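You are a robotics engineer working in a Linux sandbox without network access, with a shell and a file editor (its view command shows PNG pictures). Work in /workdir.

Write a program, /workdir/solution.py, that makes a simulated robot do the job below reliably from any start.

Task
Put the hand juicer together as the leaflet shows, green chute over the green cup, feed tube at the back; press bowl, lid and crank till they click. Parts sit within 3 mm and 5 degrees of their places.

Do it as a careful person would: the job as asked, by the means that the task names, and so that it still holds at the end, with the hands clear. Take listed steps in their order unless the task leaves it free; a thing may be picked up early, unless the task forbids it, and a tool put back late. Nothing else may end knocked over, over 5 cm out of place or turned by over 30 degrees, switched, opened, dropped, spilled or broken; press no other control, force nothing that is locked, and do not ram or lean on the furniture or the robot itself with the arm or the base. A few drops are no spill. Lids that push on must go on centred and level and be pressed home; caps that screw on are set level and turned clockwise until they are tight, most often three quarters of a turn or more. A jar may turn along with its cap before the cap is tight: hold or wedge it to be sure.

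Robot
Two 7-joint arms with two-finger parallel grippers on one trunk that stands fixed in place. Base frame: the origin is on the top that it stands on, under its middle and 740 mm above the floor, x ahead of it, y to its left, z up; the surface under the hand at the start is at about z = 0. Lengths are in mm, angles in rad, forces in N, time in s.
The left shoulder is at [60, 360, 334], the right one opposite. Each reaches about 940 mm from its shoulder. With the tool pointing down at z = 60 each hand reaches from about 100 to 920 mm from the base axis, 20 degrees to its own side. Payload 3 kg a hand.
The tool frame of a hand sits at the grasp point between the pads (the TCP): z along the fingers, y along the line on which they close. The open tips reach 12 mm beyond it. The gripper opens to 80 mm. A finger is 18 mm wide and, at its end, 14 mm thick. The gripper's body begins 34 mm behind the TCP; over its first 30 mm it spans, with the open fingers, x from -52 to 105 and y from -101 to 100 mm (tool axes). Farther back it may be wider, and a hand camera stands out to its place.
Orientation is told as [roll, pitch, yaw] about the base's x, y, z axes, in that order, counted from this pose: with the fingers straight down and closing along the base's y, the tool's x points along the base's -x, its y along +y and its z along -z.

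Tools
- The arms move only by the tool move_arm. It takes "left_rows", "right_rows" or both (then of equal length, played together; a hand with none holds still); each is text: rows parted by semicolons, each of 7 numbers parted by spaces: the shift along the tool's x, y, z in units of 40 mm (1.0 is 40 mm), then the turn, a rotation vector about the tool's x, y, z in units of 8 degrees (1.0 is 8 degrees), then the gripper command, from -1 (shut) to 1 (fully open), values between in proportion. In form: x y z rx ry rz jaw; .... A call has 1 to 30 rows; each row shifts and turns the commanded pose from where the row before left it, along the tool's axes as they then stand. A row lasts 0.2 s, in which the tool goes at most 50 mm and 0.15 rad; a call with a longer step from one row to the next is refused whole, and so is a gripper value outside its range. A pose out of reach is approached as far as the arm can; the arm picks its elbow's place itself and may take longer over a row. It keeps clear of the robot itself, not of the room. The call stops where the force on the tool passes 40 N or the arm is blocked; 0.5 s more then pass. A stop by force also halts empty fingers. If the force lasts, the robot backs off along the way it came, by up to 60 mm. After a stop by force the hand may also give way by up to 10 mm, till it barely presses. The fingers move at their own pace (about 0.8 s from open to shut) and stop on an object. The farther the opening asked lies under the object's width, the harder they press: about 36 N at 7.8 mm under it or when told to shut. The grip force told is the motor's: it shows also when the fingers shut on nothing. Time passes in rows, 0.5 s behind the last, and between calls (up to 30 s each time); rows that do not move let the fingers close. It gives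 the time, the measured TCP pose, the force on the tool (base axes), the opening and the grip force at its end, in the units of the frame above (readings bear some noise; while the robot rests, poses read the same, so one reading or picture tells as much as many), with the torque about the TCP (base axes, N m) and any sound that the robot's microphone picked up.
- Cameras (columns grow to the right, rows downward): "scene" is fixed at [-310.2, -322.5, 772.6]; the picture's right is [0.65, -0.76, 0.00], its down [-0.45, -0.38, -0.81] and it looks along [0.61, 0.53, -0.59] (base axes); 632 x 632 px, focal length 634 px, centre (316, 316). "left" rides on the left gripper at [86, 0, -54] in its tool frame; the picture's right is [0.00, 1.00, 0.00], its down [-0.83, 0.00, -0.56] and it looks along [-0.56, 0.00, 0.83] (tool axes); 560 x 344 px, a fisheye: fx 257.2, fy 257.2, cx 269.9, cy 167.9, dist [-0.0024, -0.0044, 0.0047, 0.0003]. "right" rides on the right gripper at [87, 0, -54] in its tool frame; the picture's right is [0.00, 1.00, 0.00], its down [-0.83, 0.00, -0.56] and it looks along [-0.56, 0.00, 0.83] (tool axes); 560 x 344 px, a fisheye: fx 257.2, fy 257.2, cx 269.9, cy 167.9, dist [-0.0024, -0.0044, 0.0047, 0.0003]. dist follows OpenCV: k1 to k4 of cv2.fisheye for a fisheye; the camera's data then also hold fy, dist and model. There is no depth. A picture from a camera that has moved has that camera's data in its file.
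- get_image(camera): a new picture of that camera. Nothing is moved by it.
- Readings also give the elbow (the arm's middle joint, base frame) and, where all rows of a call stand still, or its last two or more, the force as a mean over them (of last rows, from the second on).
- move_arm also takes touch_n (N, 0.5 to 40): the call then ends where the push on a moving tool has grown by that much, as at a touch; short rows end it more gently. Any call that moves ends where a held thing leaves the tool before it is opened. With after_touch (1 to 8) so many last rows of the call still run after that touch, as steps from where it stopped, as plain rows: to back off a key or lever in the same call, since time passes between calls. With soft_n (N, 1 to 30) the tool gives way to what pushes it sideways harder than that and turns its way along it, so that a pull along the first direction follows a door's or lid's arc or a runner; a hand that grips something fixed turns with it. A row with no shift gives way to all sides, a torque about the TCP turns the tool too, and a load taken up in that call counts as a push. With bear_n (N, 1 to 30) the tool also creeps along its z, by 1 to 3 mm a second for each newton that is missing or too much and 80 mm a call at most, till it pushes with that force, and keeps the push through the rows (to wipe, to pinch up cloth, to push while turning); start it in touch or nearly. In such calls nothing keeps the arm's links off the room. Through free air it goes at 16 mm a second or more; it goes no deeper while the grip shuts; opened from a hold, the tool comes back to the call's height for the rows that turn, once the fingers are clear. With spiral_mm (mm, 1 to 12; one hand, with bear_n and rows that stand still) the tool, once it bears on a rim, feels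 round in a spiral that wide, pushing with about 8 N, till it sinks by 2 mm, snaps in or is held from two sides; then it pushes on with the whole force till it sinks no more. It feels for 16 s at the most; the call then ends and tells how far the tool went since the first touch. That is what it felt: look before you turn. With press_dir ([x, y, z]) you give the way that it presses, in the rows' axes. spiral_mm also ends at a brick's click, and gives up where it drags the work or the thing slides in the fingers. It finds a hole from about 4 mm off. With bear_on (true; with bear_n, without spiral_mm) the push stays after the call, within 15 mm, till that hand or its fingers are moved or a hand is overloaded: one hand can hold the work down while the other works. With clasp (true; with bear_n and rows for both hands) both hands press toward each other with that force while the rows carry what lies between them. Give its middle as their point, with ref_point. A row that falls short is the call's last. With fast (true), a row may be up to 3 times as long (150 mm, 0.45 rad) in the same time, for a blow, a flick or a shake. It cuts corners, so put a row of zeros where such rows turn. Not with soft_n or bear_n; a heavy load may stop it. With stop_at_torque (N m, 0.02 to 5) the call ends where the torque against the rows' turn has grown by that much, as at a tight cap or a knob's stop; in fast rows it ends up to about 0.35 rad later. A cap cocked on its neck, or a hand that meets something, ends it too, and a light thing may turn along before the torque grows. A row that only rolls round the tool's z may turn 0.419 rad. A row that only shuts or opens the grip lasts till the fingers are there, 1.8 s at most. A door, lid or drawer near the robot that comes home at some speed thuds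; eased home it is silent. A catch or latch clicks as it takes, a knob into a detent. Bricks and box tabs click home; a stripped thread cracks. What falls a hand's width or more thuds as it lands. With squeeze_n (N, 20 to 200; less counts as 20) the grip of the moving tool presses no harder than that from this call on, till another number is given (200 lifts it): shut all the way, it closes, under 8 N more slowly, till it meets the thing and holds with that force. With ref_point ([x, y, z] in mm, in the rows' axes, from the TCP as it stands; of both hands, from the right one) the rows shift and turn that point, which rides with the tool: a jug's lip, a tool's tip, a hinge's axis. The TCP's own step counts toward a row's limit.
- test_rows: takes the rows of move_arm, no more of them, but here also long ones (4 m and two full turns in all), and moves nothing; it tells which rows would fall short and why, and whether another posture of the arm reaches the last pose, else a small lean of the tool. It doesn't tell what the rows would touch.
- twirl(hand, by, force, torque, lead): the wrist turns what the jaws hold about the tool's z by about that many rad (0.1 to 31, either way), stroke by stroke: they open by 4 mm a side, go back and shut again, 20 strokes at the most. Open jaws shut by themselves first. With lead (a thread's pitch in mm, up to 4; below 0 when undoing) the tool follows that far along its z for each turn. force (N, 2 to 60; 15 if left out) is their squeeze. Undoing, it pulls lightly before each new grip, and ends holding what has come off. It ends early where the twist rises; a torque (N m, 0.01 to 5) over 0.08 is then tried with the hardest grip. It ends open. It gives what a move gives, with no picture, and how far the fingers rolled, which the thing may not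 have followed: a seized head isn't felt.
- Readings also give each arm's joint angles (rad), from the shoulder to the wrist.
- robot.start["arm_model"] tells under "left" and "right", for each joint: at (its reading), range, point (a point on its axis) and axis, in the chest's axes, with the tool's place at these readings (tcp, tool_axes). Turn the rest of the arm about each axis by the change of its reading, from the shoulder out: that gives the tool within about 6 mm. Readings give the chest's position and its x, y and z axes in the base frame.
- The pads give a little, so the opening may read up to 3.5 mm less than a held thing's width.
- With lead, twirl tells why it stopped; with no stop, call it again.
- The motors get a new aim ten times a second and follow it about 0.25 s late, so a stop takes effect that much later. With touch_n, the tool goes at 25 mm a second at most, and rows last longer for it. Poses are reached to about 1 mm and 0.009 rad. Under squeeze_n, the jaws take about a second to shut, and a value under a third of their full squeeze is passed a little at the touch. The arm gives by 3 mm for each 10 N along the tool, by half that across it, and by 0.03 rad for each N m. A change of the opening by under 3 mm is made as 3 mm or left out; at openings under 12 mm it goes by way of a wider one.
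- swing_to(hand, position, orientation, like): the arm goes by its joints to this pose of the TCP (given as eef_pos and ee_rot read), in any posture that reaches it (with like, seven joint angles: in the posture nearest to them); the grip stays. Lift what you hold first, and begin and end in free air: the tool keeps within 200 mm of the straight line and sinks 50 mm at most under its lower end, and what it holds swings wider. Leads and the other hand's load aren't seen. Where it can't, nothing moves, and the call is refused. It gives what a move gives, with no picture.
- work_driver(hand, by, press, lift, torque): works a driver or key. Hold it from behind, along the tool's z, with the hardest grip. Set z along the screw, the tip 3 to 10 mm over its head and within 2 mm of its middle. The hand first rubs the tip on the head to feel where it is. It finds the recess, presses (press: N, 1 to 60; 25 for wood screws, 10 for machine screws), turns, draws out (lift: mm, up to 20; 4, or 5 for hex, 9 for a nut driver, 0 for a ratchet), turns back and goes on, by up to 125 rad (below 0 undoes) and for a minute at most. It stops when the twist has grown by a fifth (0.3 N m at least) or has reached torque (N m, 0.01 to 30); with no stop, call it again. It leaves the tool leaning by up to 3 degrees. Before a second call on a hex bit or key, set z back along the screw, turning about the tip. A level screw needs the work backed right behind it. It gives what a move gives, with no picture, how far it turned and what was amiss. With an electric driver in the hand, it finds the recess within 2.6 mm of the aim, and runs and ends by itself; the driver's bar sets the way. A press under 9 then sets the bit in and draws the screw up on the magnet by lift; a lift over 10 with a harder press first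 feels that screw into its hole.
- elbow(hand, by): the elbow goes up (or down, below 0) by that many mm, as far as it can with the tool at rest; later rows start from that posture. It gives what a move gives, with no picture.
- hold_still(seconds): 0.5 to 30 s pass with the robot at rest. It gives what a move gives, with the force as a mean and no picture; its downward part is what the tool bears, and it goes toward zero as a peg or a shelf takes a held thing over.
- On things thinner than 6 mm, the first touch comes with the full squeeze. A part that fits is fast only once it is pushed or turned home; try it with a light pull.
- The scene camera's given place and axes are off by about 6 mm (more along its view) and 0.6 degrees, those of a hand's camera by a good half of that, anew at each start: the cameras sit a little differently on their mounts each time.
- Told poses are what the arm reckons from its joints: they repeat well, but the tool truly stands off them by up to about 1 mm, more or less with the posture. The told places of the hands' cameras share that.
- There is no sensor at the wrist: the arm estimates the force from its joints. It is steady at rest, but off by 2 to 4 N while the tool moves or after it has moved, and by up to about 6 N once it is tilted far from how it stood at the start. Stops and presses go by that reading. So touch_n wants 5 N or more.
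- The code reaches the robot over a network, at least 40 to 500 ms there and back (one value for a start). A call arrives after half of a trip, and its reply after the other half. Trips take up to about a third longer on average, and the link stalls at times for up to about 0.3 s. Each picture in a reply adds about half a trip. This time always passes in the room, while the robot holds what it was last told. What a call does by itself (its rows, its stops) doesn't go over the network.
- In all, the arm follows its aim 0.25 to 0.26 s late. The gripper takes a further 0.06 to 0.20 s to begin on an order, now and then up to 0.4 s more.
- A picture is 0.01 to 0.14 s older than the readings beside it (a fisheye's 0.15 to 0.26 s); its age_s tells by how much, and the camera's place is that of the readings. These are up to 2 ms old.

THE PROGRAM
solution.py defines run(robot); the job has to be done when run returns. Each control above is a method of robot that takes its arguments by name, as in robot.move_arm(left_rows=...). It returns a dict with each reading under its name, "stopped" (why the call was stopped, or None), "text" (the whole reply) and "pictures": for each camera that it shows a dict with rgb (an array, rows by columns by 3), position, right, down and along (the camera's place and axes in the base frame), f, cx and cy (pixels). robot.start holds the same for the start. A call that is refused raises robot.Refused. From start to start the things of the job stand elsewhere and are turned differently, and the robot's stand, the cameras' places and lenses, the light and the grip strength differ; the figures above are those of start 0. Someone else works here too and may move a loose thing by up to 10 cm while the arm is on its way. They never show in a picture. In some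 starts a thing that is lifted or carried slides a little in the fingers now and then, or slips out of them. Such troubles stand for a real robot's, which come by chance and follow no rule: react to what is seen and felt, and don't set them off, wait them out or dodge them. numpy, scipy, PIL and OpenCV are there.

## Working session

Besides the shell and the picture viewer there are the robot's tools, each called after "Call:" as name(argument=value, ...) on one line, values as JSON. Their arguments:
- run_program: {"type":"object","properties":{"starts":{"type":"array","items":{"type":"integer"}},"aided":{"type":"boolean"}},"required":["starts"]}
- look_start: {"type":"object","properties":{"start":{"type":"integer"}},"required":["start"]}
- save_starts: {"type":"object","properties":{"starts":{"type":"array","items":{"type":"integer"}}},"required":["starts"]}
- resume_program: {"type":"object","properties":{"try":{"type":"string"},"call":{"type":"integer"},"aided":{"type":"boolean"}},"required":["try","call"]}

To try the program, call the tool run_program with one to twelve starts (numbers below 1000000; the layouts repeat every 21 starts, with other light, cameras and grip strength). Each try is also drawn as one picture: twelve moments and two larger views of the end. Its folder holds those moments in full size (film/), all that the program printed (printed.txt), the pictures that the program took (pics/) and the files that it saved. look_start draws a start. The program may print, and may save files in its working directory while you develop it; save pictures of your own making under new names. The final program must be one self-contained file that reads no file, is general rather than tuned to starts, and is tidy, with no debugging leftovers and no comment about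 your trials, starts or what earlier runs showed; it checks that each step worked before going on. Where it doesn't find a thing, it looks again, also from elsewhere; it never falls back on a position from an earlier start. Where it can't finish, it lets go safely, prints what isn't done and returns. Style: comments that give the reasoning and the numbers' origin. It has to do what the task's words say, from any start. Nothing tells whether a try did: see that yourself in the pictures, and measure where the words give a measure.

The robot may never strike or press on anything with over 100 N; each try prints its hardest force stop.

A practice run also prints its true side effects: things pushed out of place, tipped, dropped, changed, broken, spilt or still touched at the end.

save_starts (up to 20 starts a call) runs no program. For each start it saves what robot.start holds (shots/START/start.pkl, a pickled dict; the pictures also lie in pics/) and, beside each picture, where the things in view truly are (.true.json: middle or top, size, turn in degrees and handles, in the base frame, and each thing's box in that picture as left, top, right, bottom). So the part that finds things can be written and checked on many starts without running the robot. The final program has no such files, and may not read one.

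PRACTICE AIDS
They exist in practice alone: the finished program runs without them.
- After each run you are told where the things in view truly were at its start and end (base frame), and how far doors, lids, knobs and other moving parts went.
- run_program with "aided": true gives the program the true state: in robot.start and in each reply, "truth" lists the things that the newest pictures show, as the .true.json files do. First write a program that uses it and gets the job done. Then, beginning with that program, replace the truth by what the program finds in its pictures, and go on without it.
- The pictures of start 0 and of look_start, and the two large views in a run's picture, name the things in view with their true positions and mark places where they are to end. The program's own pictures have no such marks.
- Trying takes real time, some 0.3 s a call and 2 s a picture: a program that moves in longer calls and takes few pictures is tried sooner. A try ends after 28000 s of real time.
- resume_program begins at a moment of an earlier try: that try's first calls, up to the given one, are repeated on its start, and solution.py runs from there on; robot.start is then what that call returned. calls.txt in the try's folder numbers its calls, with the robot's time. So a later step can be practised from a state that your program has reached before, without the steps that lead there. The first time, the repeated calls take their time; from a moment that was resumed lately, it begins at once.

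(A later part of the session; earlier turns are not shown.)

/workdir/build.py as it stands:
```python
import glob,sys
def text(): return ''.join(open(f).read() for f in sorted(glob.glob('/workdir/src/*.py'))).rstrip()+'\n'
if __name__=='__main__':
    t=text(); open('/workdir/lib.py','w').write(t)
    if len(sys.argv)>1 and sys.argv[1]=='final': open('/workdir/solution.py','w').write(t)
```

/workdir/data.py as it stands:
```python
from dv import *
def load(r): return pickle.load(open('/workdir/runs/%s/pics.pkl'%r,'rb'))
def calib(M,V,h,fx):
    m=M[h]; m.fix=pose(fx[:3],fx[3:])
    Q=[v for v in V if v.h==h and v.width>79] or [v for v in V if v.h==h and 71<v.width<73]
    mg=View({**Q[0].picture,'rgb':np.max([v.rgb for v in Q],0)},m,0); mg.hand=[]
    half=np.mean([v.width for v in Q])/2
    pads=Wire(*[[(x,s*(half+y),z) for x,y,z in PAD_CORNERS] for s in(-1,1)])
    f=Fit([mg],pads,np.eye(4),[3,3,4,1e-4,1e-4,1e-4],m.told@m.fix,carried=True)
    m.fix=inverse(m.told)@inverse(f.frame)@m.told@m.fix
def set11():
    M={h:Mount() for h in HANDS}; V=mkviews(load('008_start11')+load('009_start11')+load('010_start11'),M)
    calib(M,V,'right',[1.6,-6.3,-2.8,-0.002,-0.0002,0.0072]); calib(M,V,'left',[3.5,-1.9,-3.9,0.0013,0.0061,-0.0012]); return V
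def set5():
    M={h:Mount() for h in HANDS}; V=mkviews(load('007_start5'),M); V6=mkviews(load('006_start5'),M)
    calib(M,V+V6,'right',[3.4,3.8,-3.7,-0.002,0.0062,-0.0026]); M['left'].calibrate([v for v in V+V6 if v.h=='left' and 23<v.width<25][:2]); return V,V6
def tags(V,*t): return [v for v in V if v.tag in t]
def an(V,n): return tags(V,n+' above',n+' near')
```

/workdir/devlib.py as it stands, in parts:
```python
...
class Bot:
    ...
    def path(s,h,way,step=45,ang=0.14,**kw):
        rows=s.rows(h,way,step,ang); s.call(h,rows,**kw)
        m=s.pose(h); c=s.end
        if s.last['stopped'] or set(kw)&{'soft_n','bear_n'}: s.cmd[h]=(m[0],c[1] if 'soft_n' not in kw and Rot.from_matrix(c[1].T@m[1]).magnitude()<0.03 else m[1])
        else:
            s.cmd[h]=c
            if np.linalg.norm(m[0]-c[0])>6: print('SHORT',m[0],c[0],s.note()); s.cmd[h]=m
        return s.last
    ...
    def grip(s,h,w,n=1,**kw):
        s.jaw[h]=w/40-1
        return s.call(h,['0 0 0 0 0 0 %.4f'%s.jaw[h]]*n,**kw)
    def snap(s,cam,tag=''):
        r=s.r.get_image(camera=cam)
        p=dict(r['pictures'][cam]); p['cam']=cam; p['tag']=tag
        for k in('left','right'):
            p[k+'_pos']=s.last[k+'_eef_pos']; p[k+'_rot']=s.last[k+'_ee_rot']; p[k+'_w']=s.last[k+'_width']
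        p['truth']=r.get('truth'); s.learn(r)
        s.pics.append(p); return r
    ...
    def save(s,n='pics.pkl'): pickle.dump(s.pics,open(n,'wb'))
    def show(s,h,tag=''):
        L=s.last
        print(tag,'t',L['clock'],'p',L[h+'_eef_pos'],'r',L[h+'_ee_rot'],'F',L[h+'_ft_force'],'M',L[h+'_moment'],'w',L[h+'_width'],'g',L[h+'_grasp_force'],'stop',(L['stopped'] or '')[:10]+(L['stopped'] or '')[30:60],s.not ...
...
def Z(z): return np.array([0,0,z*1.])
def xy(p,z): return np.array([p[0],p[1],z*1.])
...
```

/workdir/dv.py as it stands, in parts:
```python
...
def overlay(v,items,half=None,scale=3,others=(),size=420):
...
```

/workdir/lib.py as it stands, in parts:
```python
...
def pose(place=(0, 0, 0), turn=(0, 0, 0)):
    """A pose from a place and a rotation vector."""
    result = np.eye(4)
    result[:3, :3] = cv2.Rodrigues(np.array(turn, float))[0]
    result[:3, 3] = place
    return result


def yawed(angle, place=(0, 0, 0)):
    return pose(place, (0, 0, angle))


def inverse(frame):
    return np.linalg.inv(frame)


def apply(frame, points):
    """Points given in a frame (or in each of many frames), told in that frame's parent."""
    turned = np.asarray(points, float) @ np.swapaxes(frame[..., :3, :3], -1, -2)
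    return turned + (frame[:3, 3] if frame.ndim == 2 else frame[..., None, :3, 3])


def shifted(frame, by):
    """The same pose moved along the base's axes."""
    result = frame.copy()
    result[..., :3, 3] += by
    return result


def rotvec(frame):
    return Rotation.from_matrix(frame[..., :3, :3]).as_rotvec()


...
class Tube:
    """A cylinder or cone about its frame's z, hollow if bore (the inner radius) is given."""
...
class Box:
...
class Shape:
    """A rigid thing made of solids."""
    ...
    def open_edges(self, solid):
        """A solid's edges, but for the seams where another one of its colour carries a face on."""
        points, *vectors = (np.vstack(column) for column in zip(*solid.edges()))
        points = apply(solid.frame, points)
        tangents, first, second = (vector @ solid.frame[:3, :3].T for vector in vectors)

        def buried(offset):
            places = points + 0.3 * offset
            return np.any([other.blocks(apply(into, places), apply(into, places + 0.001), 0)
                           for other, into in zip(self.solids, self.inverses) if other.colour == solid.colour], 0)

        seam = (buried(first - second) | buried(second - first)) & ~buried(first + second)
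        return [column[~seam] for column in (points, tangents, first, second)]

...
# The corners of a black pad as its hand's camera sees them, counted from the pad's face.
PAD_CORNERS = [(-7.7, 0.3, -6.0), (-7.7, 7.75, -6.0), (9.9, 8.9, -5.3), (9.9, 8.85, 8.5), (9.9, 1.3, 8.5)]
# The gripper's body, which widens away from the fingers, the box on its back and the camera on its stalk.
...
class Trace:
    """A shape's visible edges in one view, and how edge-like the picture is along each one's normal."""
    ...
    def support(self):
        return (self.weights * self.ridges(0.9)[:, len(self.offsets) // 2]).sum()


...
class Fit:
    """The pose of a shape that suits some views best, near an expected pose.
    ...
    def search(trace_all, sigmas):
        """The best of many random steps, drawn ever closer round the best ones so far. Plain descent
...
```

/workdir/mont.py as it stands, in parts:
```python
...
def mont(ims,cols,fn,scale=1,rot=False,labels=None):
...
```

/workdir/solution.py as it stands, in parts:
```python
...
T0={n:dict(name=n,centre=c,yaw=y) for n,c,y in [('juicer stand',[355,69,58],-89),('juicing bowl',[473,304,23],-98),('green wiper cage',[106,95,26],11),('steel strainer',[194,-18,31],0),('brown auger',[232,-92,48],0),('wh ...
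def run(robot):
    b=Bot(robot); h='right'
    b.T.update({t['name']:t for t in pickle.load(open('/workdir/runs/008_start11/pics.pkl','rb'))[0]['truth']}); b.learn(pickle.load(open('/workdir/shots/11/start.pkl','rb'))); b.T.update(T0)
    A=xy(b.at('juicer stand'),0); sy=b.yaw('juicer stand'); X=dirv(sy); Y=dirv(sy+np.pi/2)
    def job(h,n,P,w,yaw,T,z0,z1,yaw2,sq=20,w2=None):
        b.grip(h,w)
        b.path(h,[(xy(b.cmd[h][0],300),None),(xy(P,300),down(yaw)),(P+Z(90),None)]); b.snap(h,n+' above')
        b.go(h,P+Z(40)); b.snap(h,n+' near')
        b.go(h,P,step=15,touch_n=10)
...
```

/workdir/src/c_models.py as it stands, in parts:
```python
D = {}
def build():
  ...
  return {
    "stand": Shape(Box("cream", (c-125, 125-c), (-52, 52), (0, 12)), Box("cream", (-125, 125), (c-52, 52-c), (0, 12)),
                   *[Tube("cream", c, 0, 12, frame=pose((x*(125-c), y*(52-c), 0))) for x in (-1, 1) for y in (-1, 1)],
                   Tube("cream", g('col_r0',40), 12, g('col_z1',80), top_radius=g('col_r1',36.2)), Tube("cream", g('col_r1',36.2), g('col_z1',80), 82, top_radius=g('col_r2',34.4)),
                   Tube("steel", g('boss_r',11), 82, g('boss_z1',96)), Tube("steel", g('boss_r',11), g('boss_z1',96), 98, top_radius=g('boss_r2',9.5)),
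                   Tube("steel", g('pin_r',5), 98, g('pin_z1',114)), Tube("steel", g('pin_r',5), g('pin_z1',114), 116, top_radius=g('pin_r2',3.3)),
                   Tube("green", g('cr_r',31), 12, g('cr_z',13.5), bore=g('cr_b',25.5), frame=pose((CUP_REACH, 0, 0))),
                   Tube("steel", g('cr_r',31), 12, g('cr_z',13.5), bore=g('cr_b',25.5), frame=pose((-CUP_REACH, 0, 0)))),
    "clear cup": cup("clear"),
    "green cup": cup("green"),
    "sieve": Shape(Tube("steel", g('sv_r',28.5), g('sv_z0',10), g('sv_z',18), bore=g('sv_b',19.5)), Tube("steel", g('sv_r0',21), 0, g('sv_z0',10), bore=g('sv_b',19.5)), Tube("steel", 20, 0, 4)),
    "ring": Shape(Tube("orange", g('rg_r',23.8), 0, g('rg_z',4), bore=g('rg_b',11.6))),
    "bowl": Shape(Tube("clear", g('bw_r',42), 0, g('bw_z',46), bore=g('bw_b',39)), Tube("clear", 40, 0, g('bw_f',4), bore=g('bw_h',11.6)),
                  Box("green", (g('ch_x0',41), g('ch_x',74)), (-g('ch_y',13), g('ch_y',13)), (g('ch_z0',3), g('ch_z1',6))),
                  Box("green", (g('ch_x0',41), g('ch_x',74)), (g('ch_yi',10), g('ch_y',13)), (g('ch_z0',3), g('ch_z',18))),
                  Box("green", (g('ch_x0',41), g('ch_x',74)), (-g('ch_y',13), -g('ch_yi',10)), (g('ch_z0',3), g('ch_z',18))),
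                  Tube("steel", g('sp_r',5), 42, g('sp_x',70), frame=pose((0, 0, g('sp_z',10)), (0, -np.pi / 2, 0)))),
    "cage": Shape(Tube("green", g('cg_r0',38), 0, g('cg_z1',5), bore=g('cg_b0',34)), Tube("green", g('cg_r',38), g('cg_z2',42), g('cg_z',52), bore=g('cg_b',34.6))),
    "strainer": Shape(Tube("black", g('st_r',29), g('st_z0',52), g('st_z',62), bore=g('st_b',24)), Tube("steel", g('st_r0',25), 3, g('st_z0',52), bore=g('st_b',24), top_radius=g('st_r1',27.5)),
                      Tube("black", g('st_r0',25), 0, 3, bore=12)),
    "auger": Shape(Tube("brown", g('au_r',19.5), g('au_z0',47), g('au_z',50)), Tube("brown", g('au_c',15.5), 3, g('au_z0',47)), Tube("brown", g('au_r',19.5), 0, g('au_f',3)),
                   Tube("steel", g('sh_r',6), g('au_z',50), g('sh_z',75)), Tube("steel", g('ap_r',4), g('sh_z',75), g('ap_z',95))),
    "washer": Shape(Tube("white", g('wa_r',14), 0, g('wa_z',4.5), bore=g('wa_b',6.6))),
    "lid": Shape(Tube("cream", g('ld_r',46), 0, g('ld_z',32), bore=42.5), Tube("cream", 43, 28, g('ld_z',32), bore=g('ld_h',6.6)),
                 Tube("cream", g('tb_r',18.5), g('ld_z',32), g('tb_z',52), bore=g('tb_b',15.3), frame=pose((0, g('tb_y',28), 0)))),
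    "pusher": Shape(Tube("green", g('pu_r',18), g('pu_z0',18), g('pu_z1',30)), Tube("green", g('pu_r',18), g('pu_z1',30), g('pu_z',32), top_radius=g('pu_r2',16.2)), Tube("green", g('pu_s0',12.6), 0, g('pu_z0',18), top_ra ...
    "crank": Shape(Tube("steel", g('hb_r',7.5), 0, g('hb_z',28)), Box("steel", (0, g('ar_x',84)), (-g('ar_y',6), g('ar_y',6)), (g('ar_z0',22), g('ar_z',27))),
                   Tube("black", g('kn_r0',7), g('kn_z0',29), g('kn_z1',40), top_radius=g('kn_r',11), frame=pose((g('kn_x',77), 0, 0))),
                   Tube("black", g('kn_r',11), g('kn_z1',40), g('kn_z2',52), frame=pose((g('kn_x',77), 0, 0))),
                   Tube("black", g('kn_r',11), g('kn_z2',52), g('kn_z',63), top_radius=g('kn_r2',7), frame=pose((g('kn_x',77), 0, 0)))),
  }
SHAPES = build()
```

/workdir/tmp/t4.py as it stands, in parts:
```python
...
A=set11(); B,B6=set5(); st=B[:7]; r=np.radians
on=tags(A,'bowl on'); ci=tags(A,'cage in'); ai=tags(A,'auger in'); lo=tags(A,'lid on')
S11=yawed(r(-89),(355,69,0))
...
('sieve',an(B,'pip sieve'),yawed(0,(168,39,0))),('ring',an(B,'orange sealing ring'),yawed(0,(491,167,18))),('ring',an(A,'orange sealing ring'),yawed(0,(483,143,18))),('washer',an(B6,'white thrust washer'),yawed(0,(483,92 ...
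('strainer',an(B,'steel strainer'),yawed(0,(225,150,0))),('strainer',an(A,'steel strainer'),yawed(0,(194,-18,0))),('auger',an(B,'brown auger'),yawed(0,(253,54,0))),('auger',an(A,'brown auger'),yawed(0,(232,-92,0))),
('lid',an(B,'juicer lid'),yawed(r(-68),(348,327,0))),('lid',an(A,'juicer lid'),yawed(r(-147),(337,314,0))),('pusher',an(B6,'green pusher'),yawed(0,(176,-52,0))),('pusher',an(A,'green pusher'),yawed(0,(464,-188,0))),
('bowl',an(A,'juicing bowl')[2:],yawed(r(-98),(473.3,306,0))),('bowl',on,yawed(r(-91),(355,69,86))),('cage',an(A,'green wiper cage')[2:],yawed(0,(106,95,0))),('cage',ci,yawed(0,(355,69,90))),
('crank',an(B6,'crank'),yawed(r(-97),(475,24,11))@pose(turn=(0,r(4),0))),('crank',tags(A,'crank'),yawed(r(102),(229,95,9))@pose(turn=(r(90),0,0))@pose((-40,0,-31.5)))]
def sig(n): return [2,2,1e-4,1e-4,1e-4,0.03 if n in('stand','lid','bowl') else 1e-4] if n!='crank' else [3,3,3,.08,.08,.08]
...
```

View /workdir/tmp/a.png

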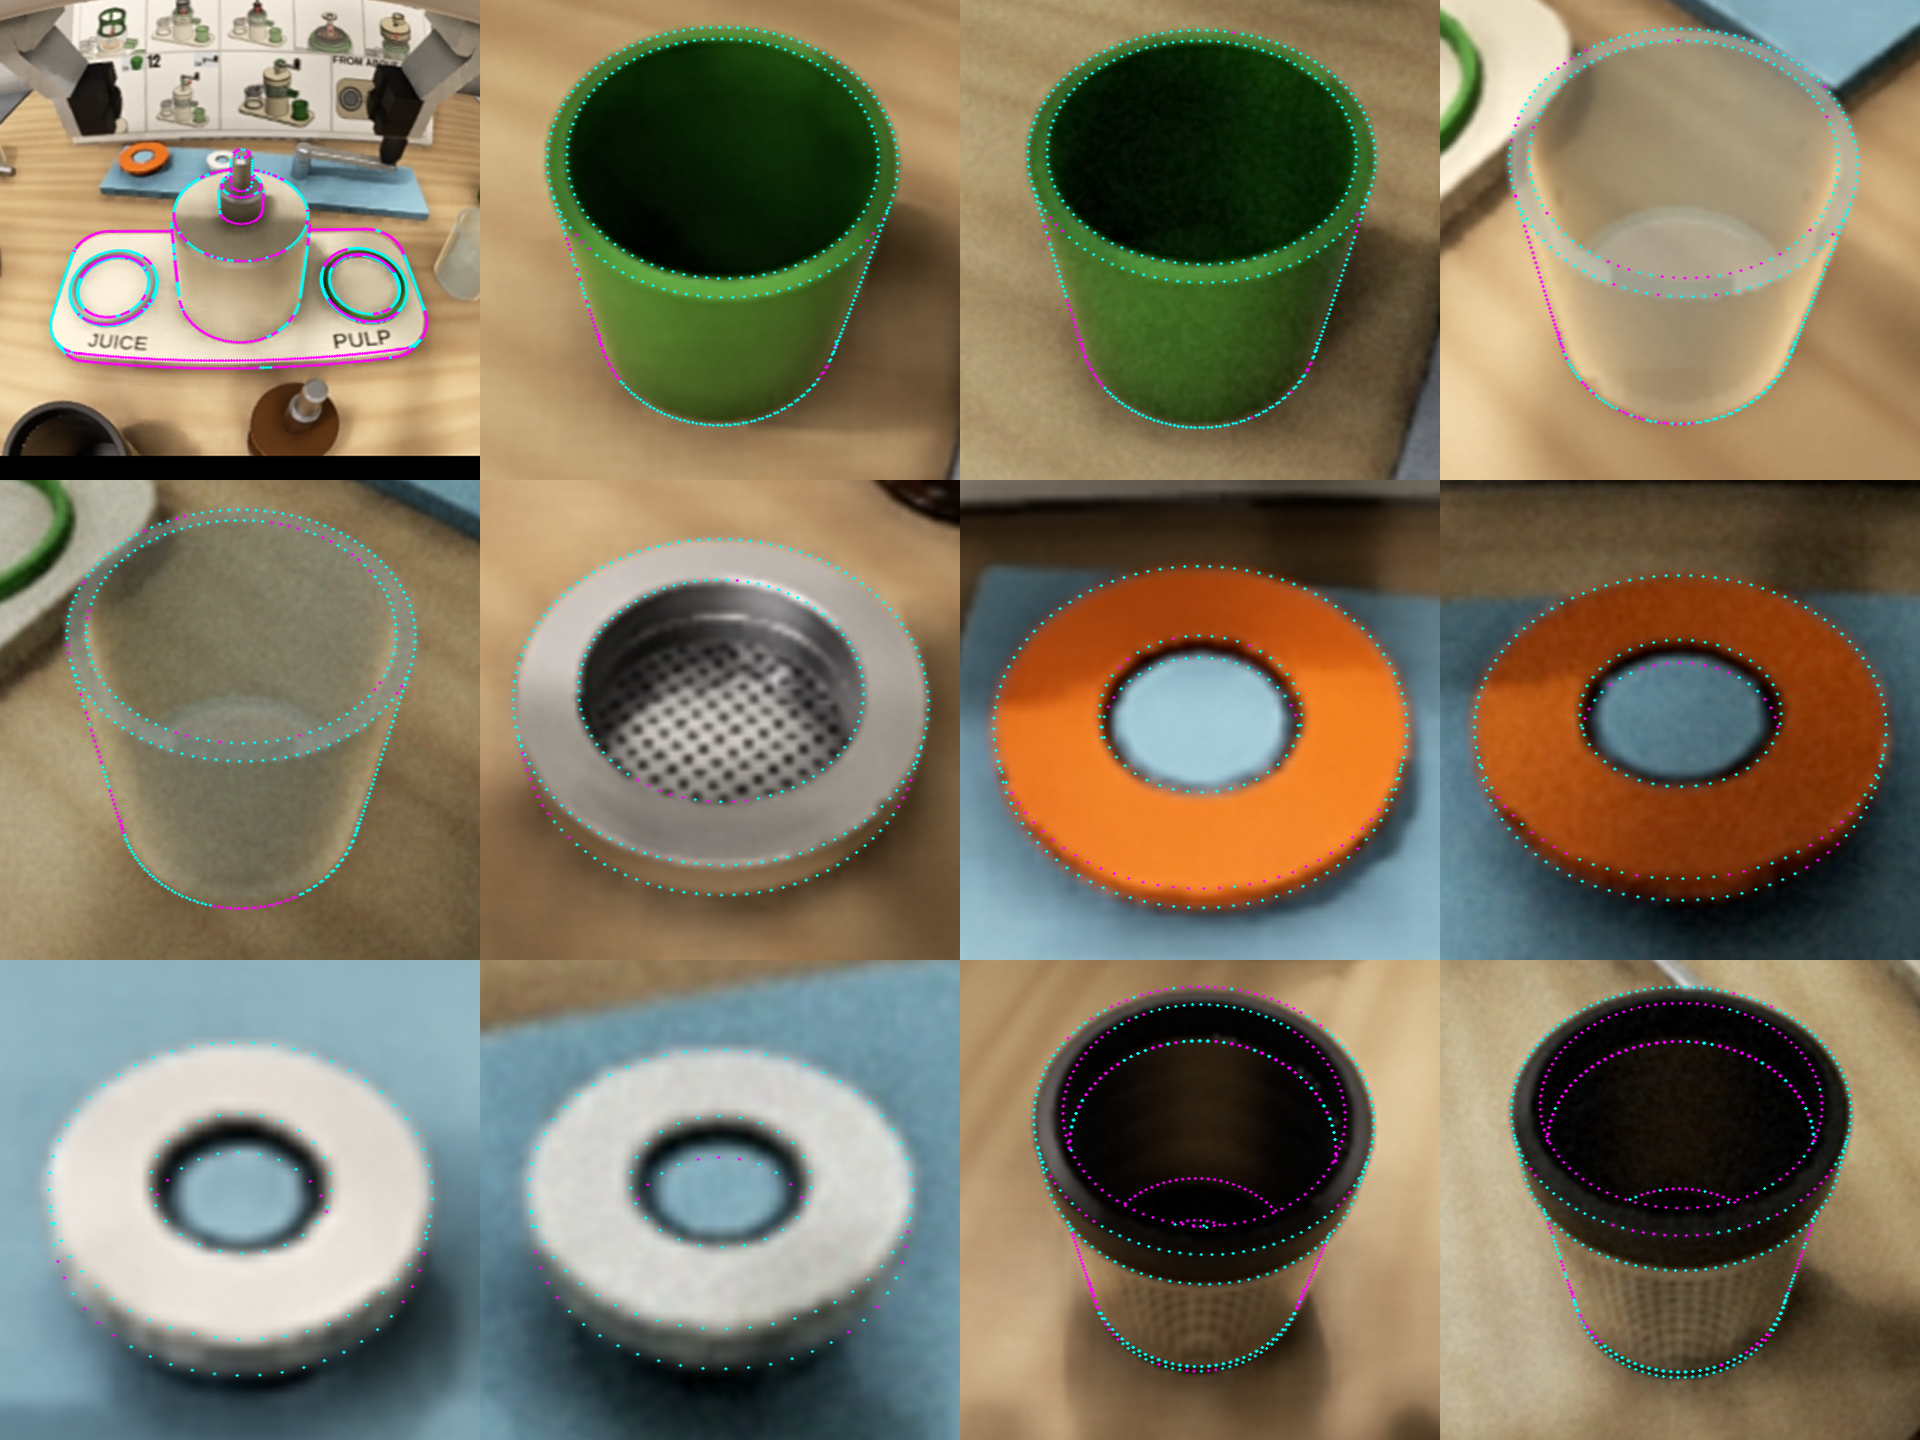

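View /workdir/tmp/b.png

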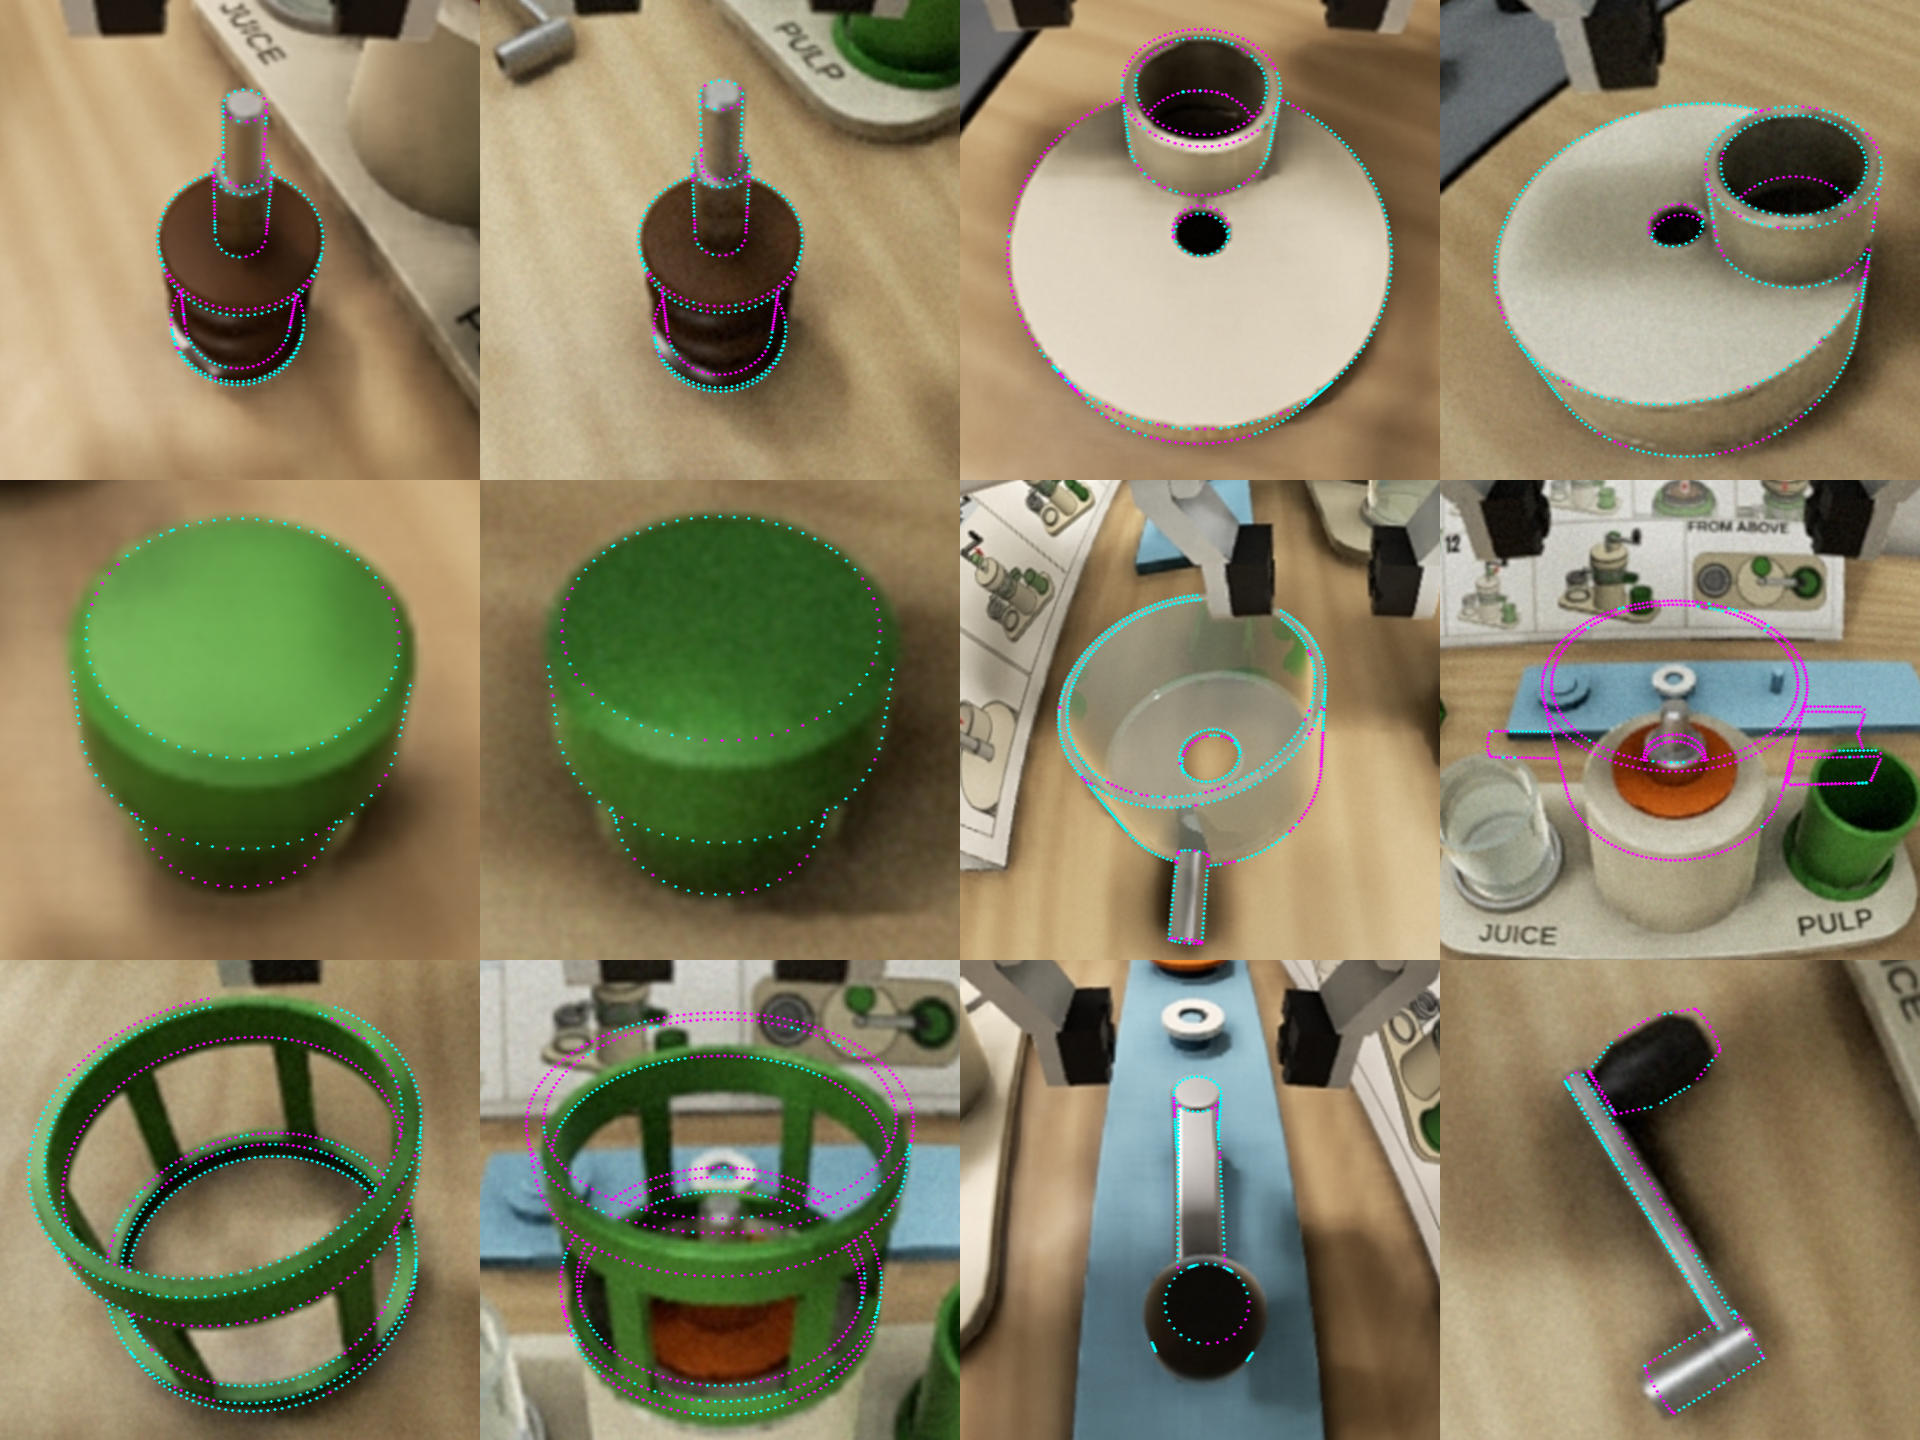

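```bash
cd /workdir; python3 - <<'EOF'
s=open('src/b_shapes.py').read()
s=s.replace("seam = (buried(first - second) | buried(second - first)) & ~buried(first + second)","seam = (buried(first - 0.15 * second) | buried(second - 0.15 * first)) & ~buried(first + second)")
open('src/b_shapes.py','w').write(s)
s=open('src/d_view.py').read()
s=s.replace("[(-7.7, 0.3, -6.0), (-7.7, 7.75, -6.0), (9.9, 8.9, -5.3), (9.9, 8.85, 8.5), (9.9, 1.3, 8.5)]","[(-7.7, 0.3, -6.5), (-7.7, 7.75, -6.5), (9.9, 8.9, -5.8), (9.9, 8.85, 8.0), (9.9, 1.3, 8.0)]")
open('src/d_view.py','w').write(s)
s=open('src/c_models.py').read()
a=s.index('    "strainer"'); b=s.index('    "washer"')
s=s[:a]+'''    "strainer": Shape(Tube("black", g('st_r',29), g('st_z0',52), g('st_z',61), bore=g('st_b',24)), Tube("steel", g('st_r0',24.5), 0, g('st_z0',52), top_radius=g('st_r1',27.5))),
    "auger": Shape(Tube("brown", g('au_r0',19.3), 0, g('au_z',49), top_radius=g('au_r',19.5)),
                   Tube("steel", g('sh_r',6), g('au_z',49), g('sh_z',74)), Tube("steel", g('ap_r',4), g('sh_z',74), g('ap_z',94.5))),
'''+s[b:]
s=s.replace('''Tube("green", g('pu_s0',12.6), 0, g('pu_z0',18), top_radius=g('pu_s',14.5))''','''Tube("green", g('pu_s',14.5), g('pu_f',1), g('pu_z0',18))''')
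a=s.index('    "crank"'); b=s.index('  }\n')
s=s[:a]+'''    "crank": Shape(Tube("steel", g('hb_r',7.5), 0, g('hb_z',30)), Box("steel", (0, g('ar_x',83)), (-g('ar_y',6), g('ar_y',6)), (g('ar_z0',24), g('ar_z',29))),
                   Tube("black", g('kn_r0',7), g('ar_z',29), g('kn_z1',41), top_radius=g('kn_r',11), frame=pose((g('kn_x',76.5), 0, 0))),
                   Tube("black", g('kn_r',11), g('kn_z1',41), g('kn_z2',55), frame=pose((g('kn_x',76.5), 0, 0))),
                   Tube("black", g('kn_r',11), g('kn_z2',55), 63, top_radius=g('kn_r2',7), frame=pose((g('kn_x',76.5), 0, 0)))),
'''+s[b:]
open('src/c_models.py','w').write(s)
s=open('tmp/t4.py').read()
s=s.replace("on=tags(A,'bowl on'); ci=tags(A,'cage in'); ai=tags(A,'auger in')","on=tags(A,'bowl on')[3:]; ci=tags(A,'cage in')[3:]; ai=tags(A,'auger in')[3:]")
s=s.replace("an(A,'steel strainer')","an(A,'steel strainer')[2:]").replace("an(A,'brown auger')","an(A,'brown auger')[2:]")
s=s.replace("('crank',an(B6,'crank')","('crank',an(B6,'crank')+st[:2]").replace("(475,24,11)","(477,26,12)")
open('tmp/t4.py','w').write(s)
EOF
cat > tmp/tune.py <<'EOF'
import sys,re; sys.path.insert(0,'/workdir'); sys.path.insert(0,'/workdir/tmp')
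from t4 import *
import lib
src=open('src/c_models.py').read()
dflt={k:float(v) for k,v in re.findall(r"g\('(\w+)',([\d.]+)\)",src)}
groups={'stand':('col','boss','pin','cr_','corner'),'green cup':('cup_',),'sieve':('sv',),'ring':('rg',),'washer':('wa',),'strainer':('st_',),'auger':('au','sh','ap'),'lid':('ld','tb'),'pusher':('pu',),'bowl':('bw','ch','sp'),'cage':('cg',),'crank':('hb','ar','kn')}
body=src[src.index('    "stand"'):src.index('  }\n')]
def mk(n):
    m=re.search(r'    "%s": (.*?),\n(?=    "|$)'%n,body,re.S)
    g=lambda k,d: lib.D.get(k,d)
    env=dict(vars(lib)); env.update(g=g,CUP_REACH=86,c=g('corner',25),cup=lambda colour: Shape(Tube(colour, g('cup_r0',24.5), 0, g('cup_z',52), bore=g('cup_b',24), top_radius=g('cup_r',27)), Tube(colour, 24.4, 0, 3)))
    return eval(m.group(1),env)
for n in sys.argv[1:]:
    jobs=[(V,f) for m,V,f in J if m==n or (n=='green cup' and m=='clear cup')]
    if n=='stand': jobs=[([v],jobs[0][1]) for v in st[::2]]
    keys=[k for k in dflt if k.startswith(groups[n])]
    for it in range(3):
        sh=mk(n); fr=[Fit(V,sh,f,sig(n)).frame for V,f in jobs]
        def score():
            sh=mk(n); T=[Trace(v,sh,f,3) for (V,_),f in zip(jobs,fr) for v in V]
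            return sum(t.support() for t in T)/sum(t.weights.sum() for t in T)
        s0=score()
        for k in keys:
            c=lib.D.get(k,dflt[k]); res=[]
            ds=np.array([-1.5,-1,-.6,-.3,0,.3,.6,1,1.5]) if it==0 else np.array([-.4,-.2,0,.2,.4])
            for d in ds: lib.D[k]=c+d; res.append(score()-0.001*abs(d))
            lib.D[k]=round(c+ds[np.argmax(res)],2)
    print(n,'%.2f'%score(),{k:(dflt[k],float(lib.D[k])) for k in keys},flush=True)
EOF
(python3 tmp/tune.py 'green cup' sieve ring washer strainer auger lid pusher cage > tmp/o1.txt &  python3 tmp/tune.py bowl crank stand > tmp/o2.txt; wait); cat tmp/o1.txt tmp/o2.txt
```

```text
green cup 0.71 {'cup_r0': (24.5, 24.2), 'cup_z': (52.0, 51.8), 'cup_b': (24.0, 24.0), 'cup_r': (27.0, 27.1)}
sieve 0.72 {'sv_r': (28.5, 28.5), 'sv_z0': (10.0, 10.2), 'sv_z': (18.0, 17.7), 'sv_b': (19.5, 19.7), 'sv_r0': (21.0, 21.0)}
ring 0.77 {'rg_r': (23.8, 23.8), 'rg_z': (4.0, 3.8), 'rg_b': (11.6, 11.6)}
washer 0.73 {'wa_r': (14.0, 14.0), 'wa_z': (4.5, 4.3), 'wa_b': (6.6, 6.6)}
strainer 0.74 {'st_r': (29.0, 29.0), 'st_z0': (52.0, 51.8), 'st_z': (61.0, 61.2), 'st_b': (24.0, 25.5), 'st_r0': (24.5, 25.6), 'st_r1': (27.5, 29.0)}
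auger 0.65 {'au_r0': (19.3, 19.3), 'au_z': (49.0, 48.7), 'au_r': (19.5, 19.5), 'sh_r': (6.0, 6.0), 'sh_z': (74.0, 74.3), 'ap_r': (4.0, 4.0), 'ap_z': (94.5, 94.5)}
lid 0.68 {'ld_r': (46.0, 45.7), 'ld_z': (32.0, 31.9), 'ld_h': (6.6, 6.3), 'tb_r': (18.5, 18.5), 'tb_z': (52.0, 51.4), 'tb_b': (15.3, 15.4), 'tb_y': (28.0, 27.2)}
pusher 0.69 {'pu_r': (18.0, 18.3), 'pu_z0': (18.0, 18.0), 'pu_z1': (30.0, 30.0), 'pu_z': (32.0, 32.1), 'pu_r2': (16.2, 16.5), 'pu_s': (14.5, 14.4), 'pu_f': (1.0, 1.4)}
cage 0.60 {'cg_r0': (38.0, 37.8), 'cg_z1': (5.0, 7.1), 'cg_b0': (34.0, 34.1), 'cg_r': (38.0, 37.8), 'cg_z2': (42.0, 40.7), 'cg_z': (52.0, 52.0), 'cg_b': (34.6, 34.1)}
bowl 0.57 {'bw_r': (42.0, 42.0), 'bw_z': (46.0, 46.3), 'bw_b': (39.0, 39.0), 'bw_f': (4.0, 3.7), 'bw_h': (11.6, 11.6), 'ch_x0': (41.0, 41.8), 'ch_x': (74.0, 73.9), 'ch_y': (13.0, 13.0), 'ch_z0': (3.0, 1.5), 'ch_z1': (6.0, 5.2), 'ch_yi': (10.0, 10.2), 'ch_z': (18.0, 16.1), 'sp_r': (5.0, 5.3), 'sp_x': (70.0, 69.8), 'sp_z': (10.0, 7.9)}
crank 0.58 {'hb_r': (7.5, 7.3), 'hb_z': (30.0, 30.9), 'ar_x': (83.0, 83.5), 'ar_y': (6.0, 6.0), 'ar_z0': (24.0, 24.0), 'ar_z': (29.0, 29.2), 'kn_r0': (7.0, 7.5), 'kn_z1': (41.0, 41.8), 'kn_r': (11.0, 11.0), 'kn_x': (76.5, 76.5), 'kn_z2': (55.0, 55.2), 'kn_r2': (7.0, 7.0)}
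stand 0.69 {'corner': (25.0, 27.3), 'col_r0': (40.0, 40.2), 'col_z1': (80.0, 79.7), 'col_r1': (36.2, 36.1), 'col_r2': (34.4, 34.7), 'boss_r': (11.0, 11.0), 'boss_z1': (96.0, 96.2), 'boss_r2': (9.5, 9.5), 'pin_r': (5.0, 5.0), 'pin_z1': (114.0, 114.7), 'pin_r2': (3.3, 3.5), 'cr_r': (31.0, 31.0), 'cr_z': (13.5, 12.0), 'cr_b': (25.5, 25.5)}/workdir/lib.py:138: RuntimeWarning: invalid value encountered in scalar divide
  slope = (self.radii[1] - self.radii[0]) / (self.top - self.foot)
```

```bash
cd /workdir; python3 - <<'EOF'
import re,ast
s=open('src/c_models.py').read()
D={}
for l in open('tmp/o1.txt').read().splitlines()+open('tmp/o2.txt').read().splitlines():
    D.update({k:v[1] for k,v in ast.literal_eval(l[l.index('{'):]).items()})
D.update(st_r0=25.3,st_r1=27.5,cr_z=12.5,tb_y=27.3)
s=re.sub(r"g\('(\w+)',([\d.]+)\)",lambda m:"g('%s',%s)"%(m.group(1),D.get(m.group(1),m.group(2))),s)
open('src/c_models.py','w').write(s)
EOF
python3 tmp/tune.py bowl cage & python3 tmp/tune.py crank; wait
cat > tmp/t5.py <<'EOF'
import sys; sys.path.insert(0,'/workdir/tmp')
from t4 import *
ims=[]
for n,V,f in J:
    if n not in('bowl','crank','cage','stand'): continue
    F=Fit(V,SHAPES[n],f,sig(n))
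    print(n,F.frame[:3,3]-f[:3,3],np.degrees(rotvec(inverse(f)@F.frame)),'%.2f %d'%(F.score,F.seen),F.frame[:3,3],apply(F.frame,[40,0,31.5]))
    for v in (V[1:3] if n!='cage' else V[1:2]): ims.append(overlay(v,[(SHAPES[n],F.frame)],size=480))
mont(ims[:12],4,'tmp/a.png')
EOF
python3 tmp/t5.py
```

```text
crank 0.58 {'hb_r': (7.3, 7.3), 'hb_z': (30.9, 31.1), 'ar_x': (83.5, 83.3), 'ar_y': (6.0, 6.0), 'ar_z0': (24.0, 24.0), 'ar_z': (29.2, 29.2), 'kn_r0': (7.5, 7.9), 'kn_z1': (41.8, 43.5), 'kn_r': (11.0, 11.0), 'kn_x': (76.5, 76.5), 'kn_z2': (55.2, 55.2), 'kn_r2': (7.0, 7.0)}
bowl 0.57 {'bw_r': (42.0, 42.0), 'bw_z': (46.3, 46.3), 'bw_b': (39.0, 39.0), 'bw_f': (3.7, 3.7), 'bw_h': (11.6, 11.6), 'ch_x0': (41.8, 41.8), 'ch_x': (73.9, 73.9), 'ch_y': (13.0, 13.0), 'ch_z0': (1.5, 1.5), 'ch_z1': (5.2, 5.2), 'ch_yi': (10.2, 10.2), 'ch_z': (16.1, 16.1), 'sp_r': (5.3, 5.3), 'sp_x': (69.8, 69.5), 'sp_z': (7.9, 7.4)}
cage 0.61 {'cg_r0': (37.8, 37.8), 'cg_z1': (7.1, 7.3), 'cg_b0': (34.1, 34.1), 'cg_r': (37.8, 37.8), 'cg_z2': (40.7, 41.0), 'cg_z': (52.0, 52.3), 'cg_b': (34.1, 34.1)}
stand [-0.17  0.48 -0.  ] [-0.   -0.   -0.13] 0.59 5442 [350.83  78.48  -0.  ] [351.44  38.48  31.5 ]
bowl [-0.48  1.13  0.  ] [ 0.   -0.   -0.11] 0.64 671 [472.82 307.13   0.  ] [467.17 267.53  31.5 ]
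bowl [-0.6 -0.5  0. ] [ 0.   -0.   -0.06] 0.53 1189 [354.4  68.5  86. ] [353.66  28.51 117.5 ]
cage [-0.91 -0.21  0.  ] [0. 0. 0.] 0.71 991 [105.09  94.79   0.  ] [145.09  94.79  31.5 ]
cage [ 0.13 -0.08  0.  ] [-0.  0. -0.] 0.53 1491 [355.13  68.92  90.  ] [395.13  68.92 121.5 ]
crank [ 0.33 -0.45  0.04] [ 0.65  0.35 -0.13] 0.56 484 [477.33  25.55  12.04] [471.74 -16.35  40.42]
crank [ 0.46  1.26 -1.61] [-3.71 -0.12 -0.41] 0.59 704 [206.97  50.58   7.39] [229.5   96.2    9.14]
```

View /workdir/tmp/a.png

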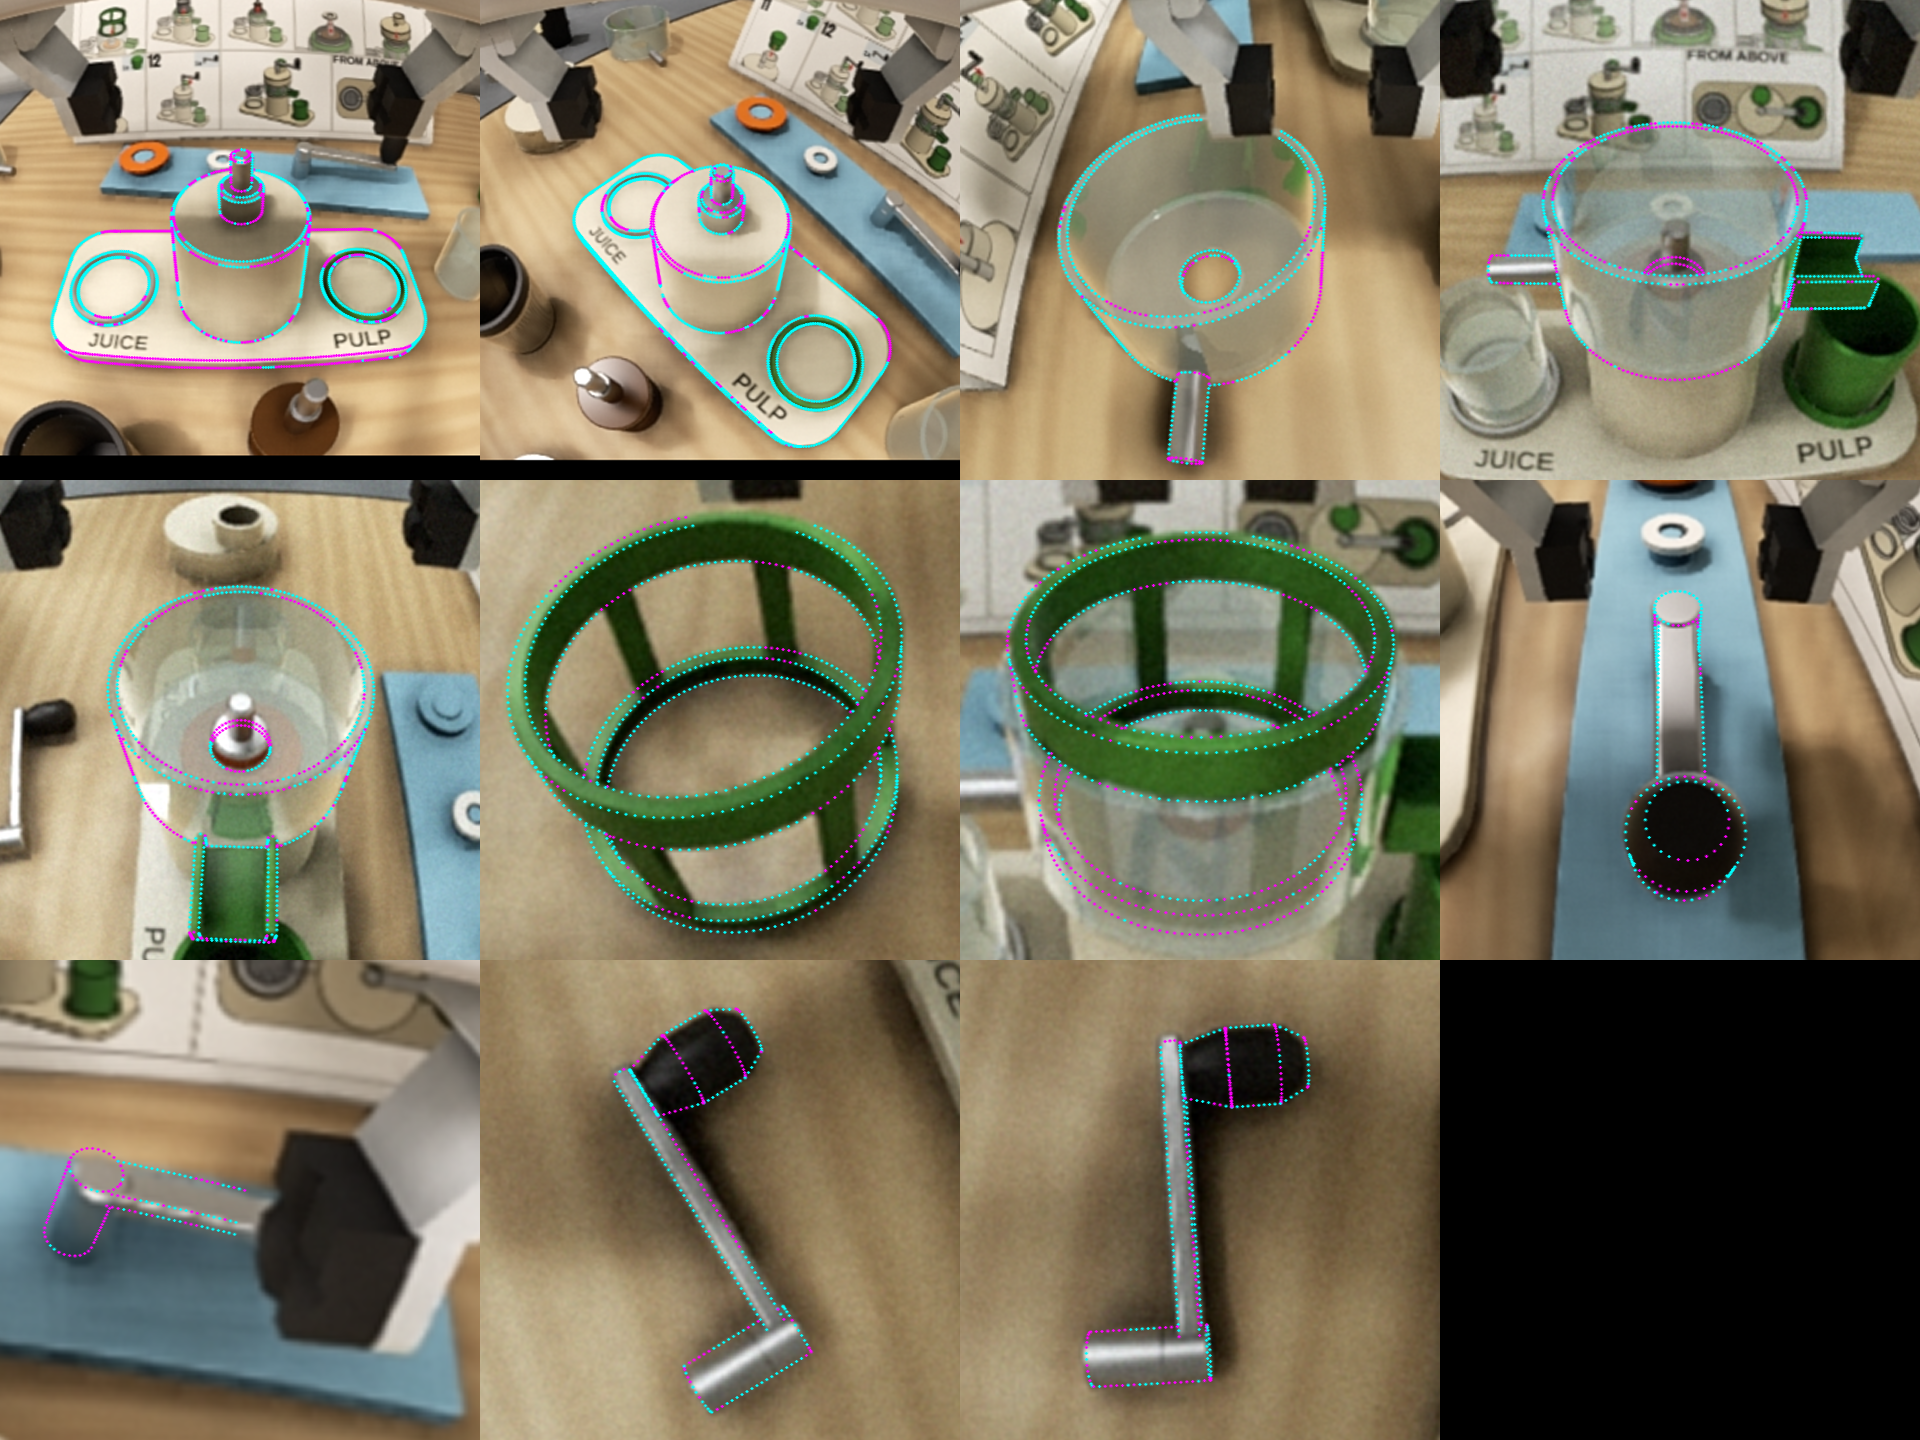

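```bash
cd /workdir; sed -i 's/0.15 \* second/0.35 * second/; s/0.15 \* first/0.35 * first/' src/b_shapes.py; sed -i "s/g('kn_z1',41.8)/g('kn_z1',43)/g; s/g('kn_r0',7.5)/g('kn_r0',7.8)/; s/g('sp_z',7.9)/g('sp_z',7.5)/" src/c_models.py; python3 build.py; python3 - <<'EOF'
s=open('solution.py').read()
i=s.index("def run(robot):")
s=s[:i]+'''
from lib import pose,yawed,inverse,apply,shifted
def run(robot):
    b=Bot(robot); h='right'; r=np.radians
    def go(*Ts,**kw): return b.path(h,[(T[:3,3],T[:3,:3]) for T in Ts],**kw)
    def G(a,z=48,y=0):
        T=np.eye(4); az=-np.array([0,np.sin(a),np.cos(a)]); ax=np.array([0,np.cos(a),-np.sin(a)]); T[:3,:3]=np.array([ax,np.cross(az,ax),az]).T; T[:3,3]=(76.5,y,z); return T
    def up(T,z): T=T.copy(); T[2,3]=z; return T
    C=yawed(r(101.6),(207,50.6,7.4))@pose(turn=(r(86.3),0,0))
    g=G(r(86.3),y=3); P=C@g; print(P)
    b.grip(h,40); b.go(h,xy(b.cmd[h][0],330)); go(up(P,330),up(P,50)); b.snap(h,'crank near'); go(P,step=10,touch_n=8); b.grip(h,0,squeeze_n=200); b.show(h,'grip')
    C2=yawed(r(-89),(400,-130,7.4))@pose(turn=(r(86.3),0,0)); Q=C2@g
    mid=yawed(r(96))@P; mid[:3,3]=(230,-100,300)
    go(up(P,300),mid,up(Q,300),up(Q,30)); go(shifted(Q,Z(-3)),step=3,touch_n=6); b.show(h,'down'); b.grip(h,40); go(up(Q,80)); b.snap(h,'staged'); print(b.T['crank'])
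    g=G(r(45),z=47,y=6); P=C2@g
    go(up(P,80)); b.snap(h,'crank tilted'); go(P,step=10,touch_n=8); b.grip(h,0,squeeze_n=200); b.show(h,'grip')
    go(up(P,60)); b.snap(h,'crank lifted')
    T=yawed(r(-89),(355,69,172.5)); Q=T@g
    go(up(P,280),up(shifted(Q,(0,-60,0)),280),shifted(Q,Z(30))); b.show(h,'hover'); b.snap(h,'crank hover'); print(b.T['crank'])
    go(shifted(Q,Z(-2)),step=3,touch_n=5); b.show(h,'down'); print(Q[:3,3]); b.snap(h,'crank down'); print(b.T['crank'])
    b.save()
'''
open('solution.py','w').write(s)
EOF
```

```text
(no output)
```

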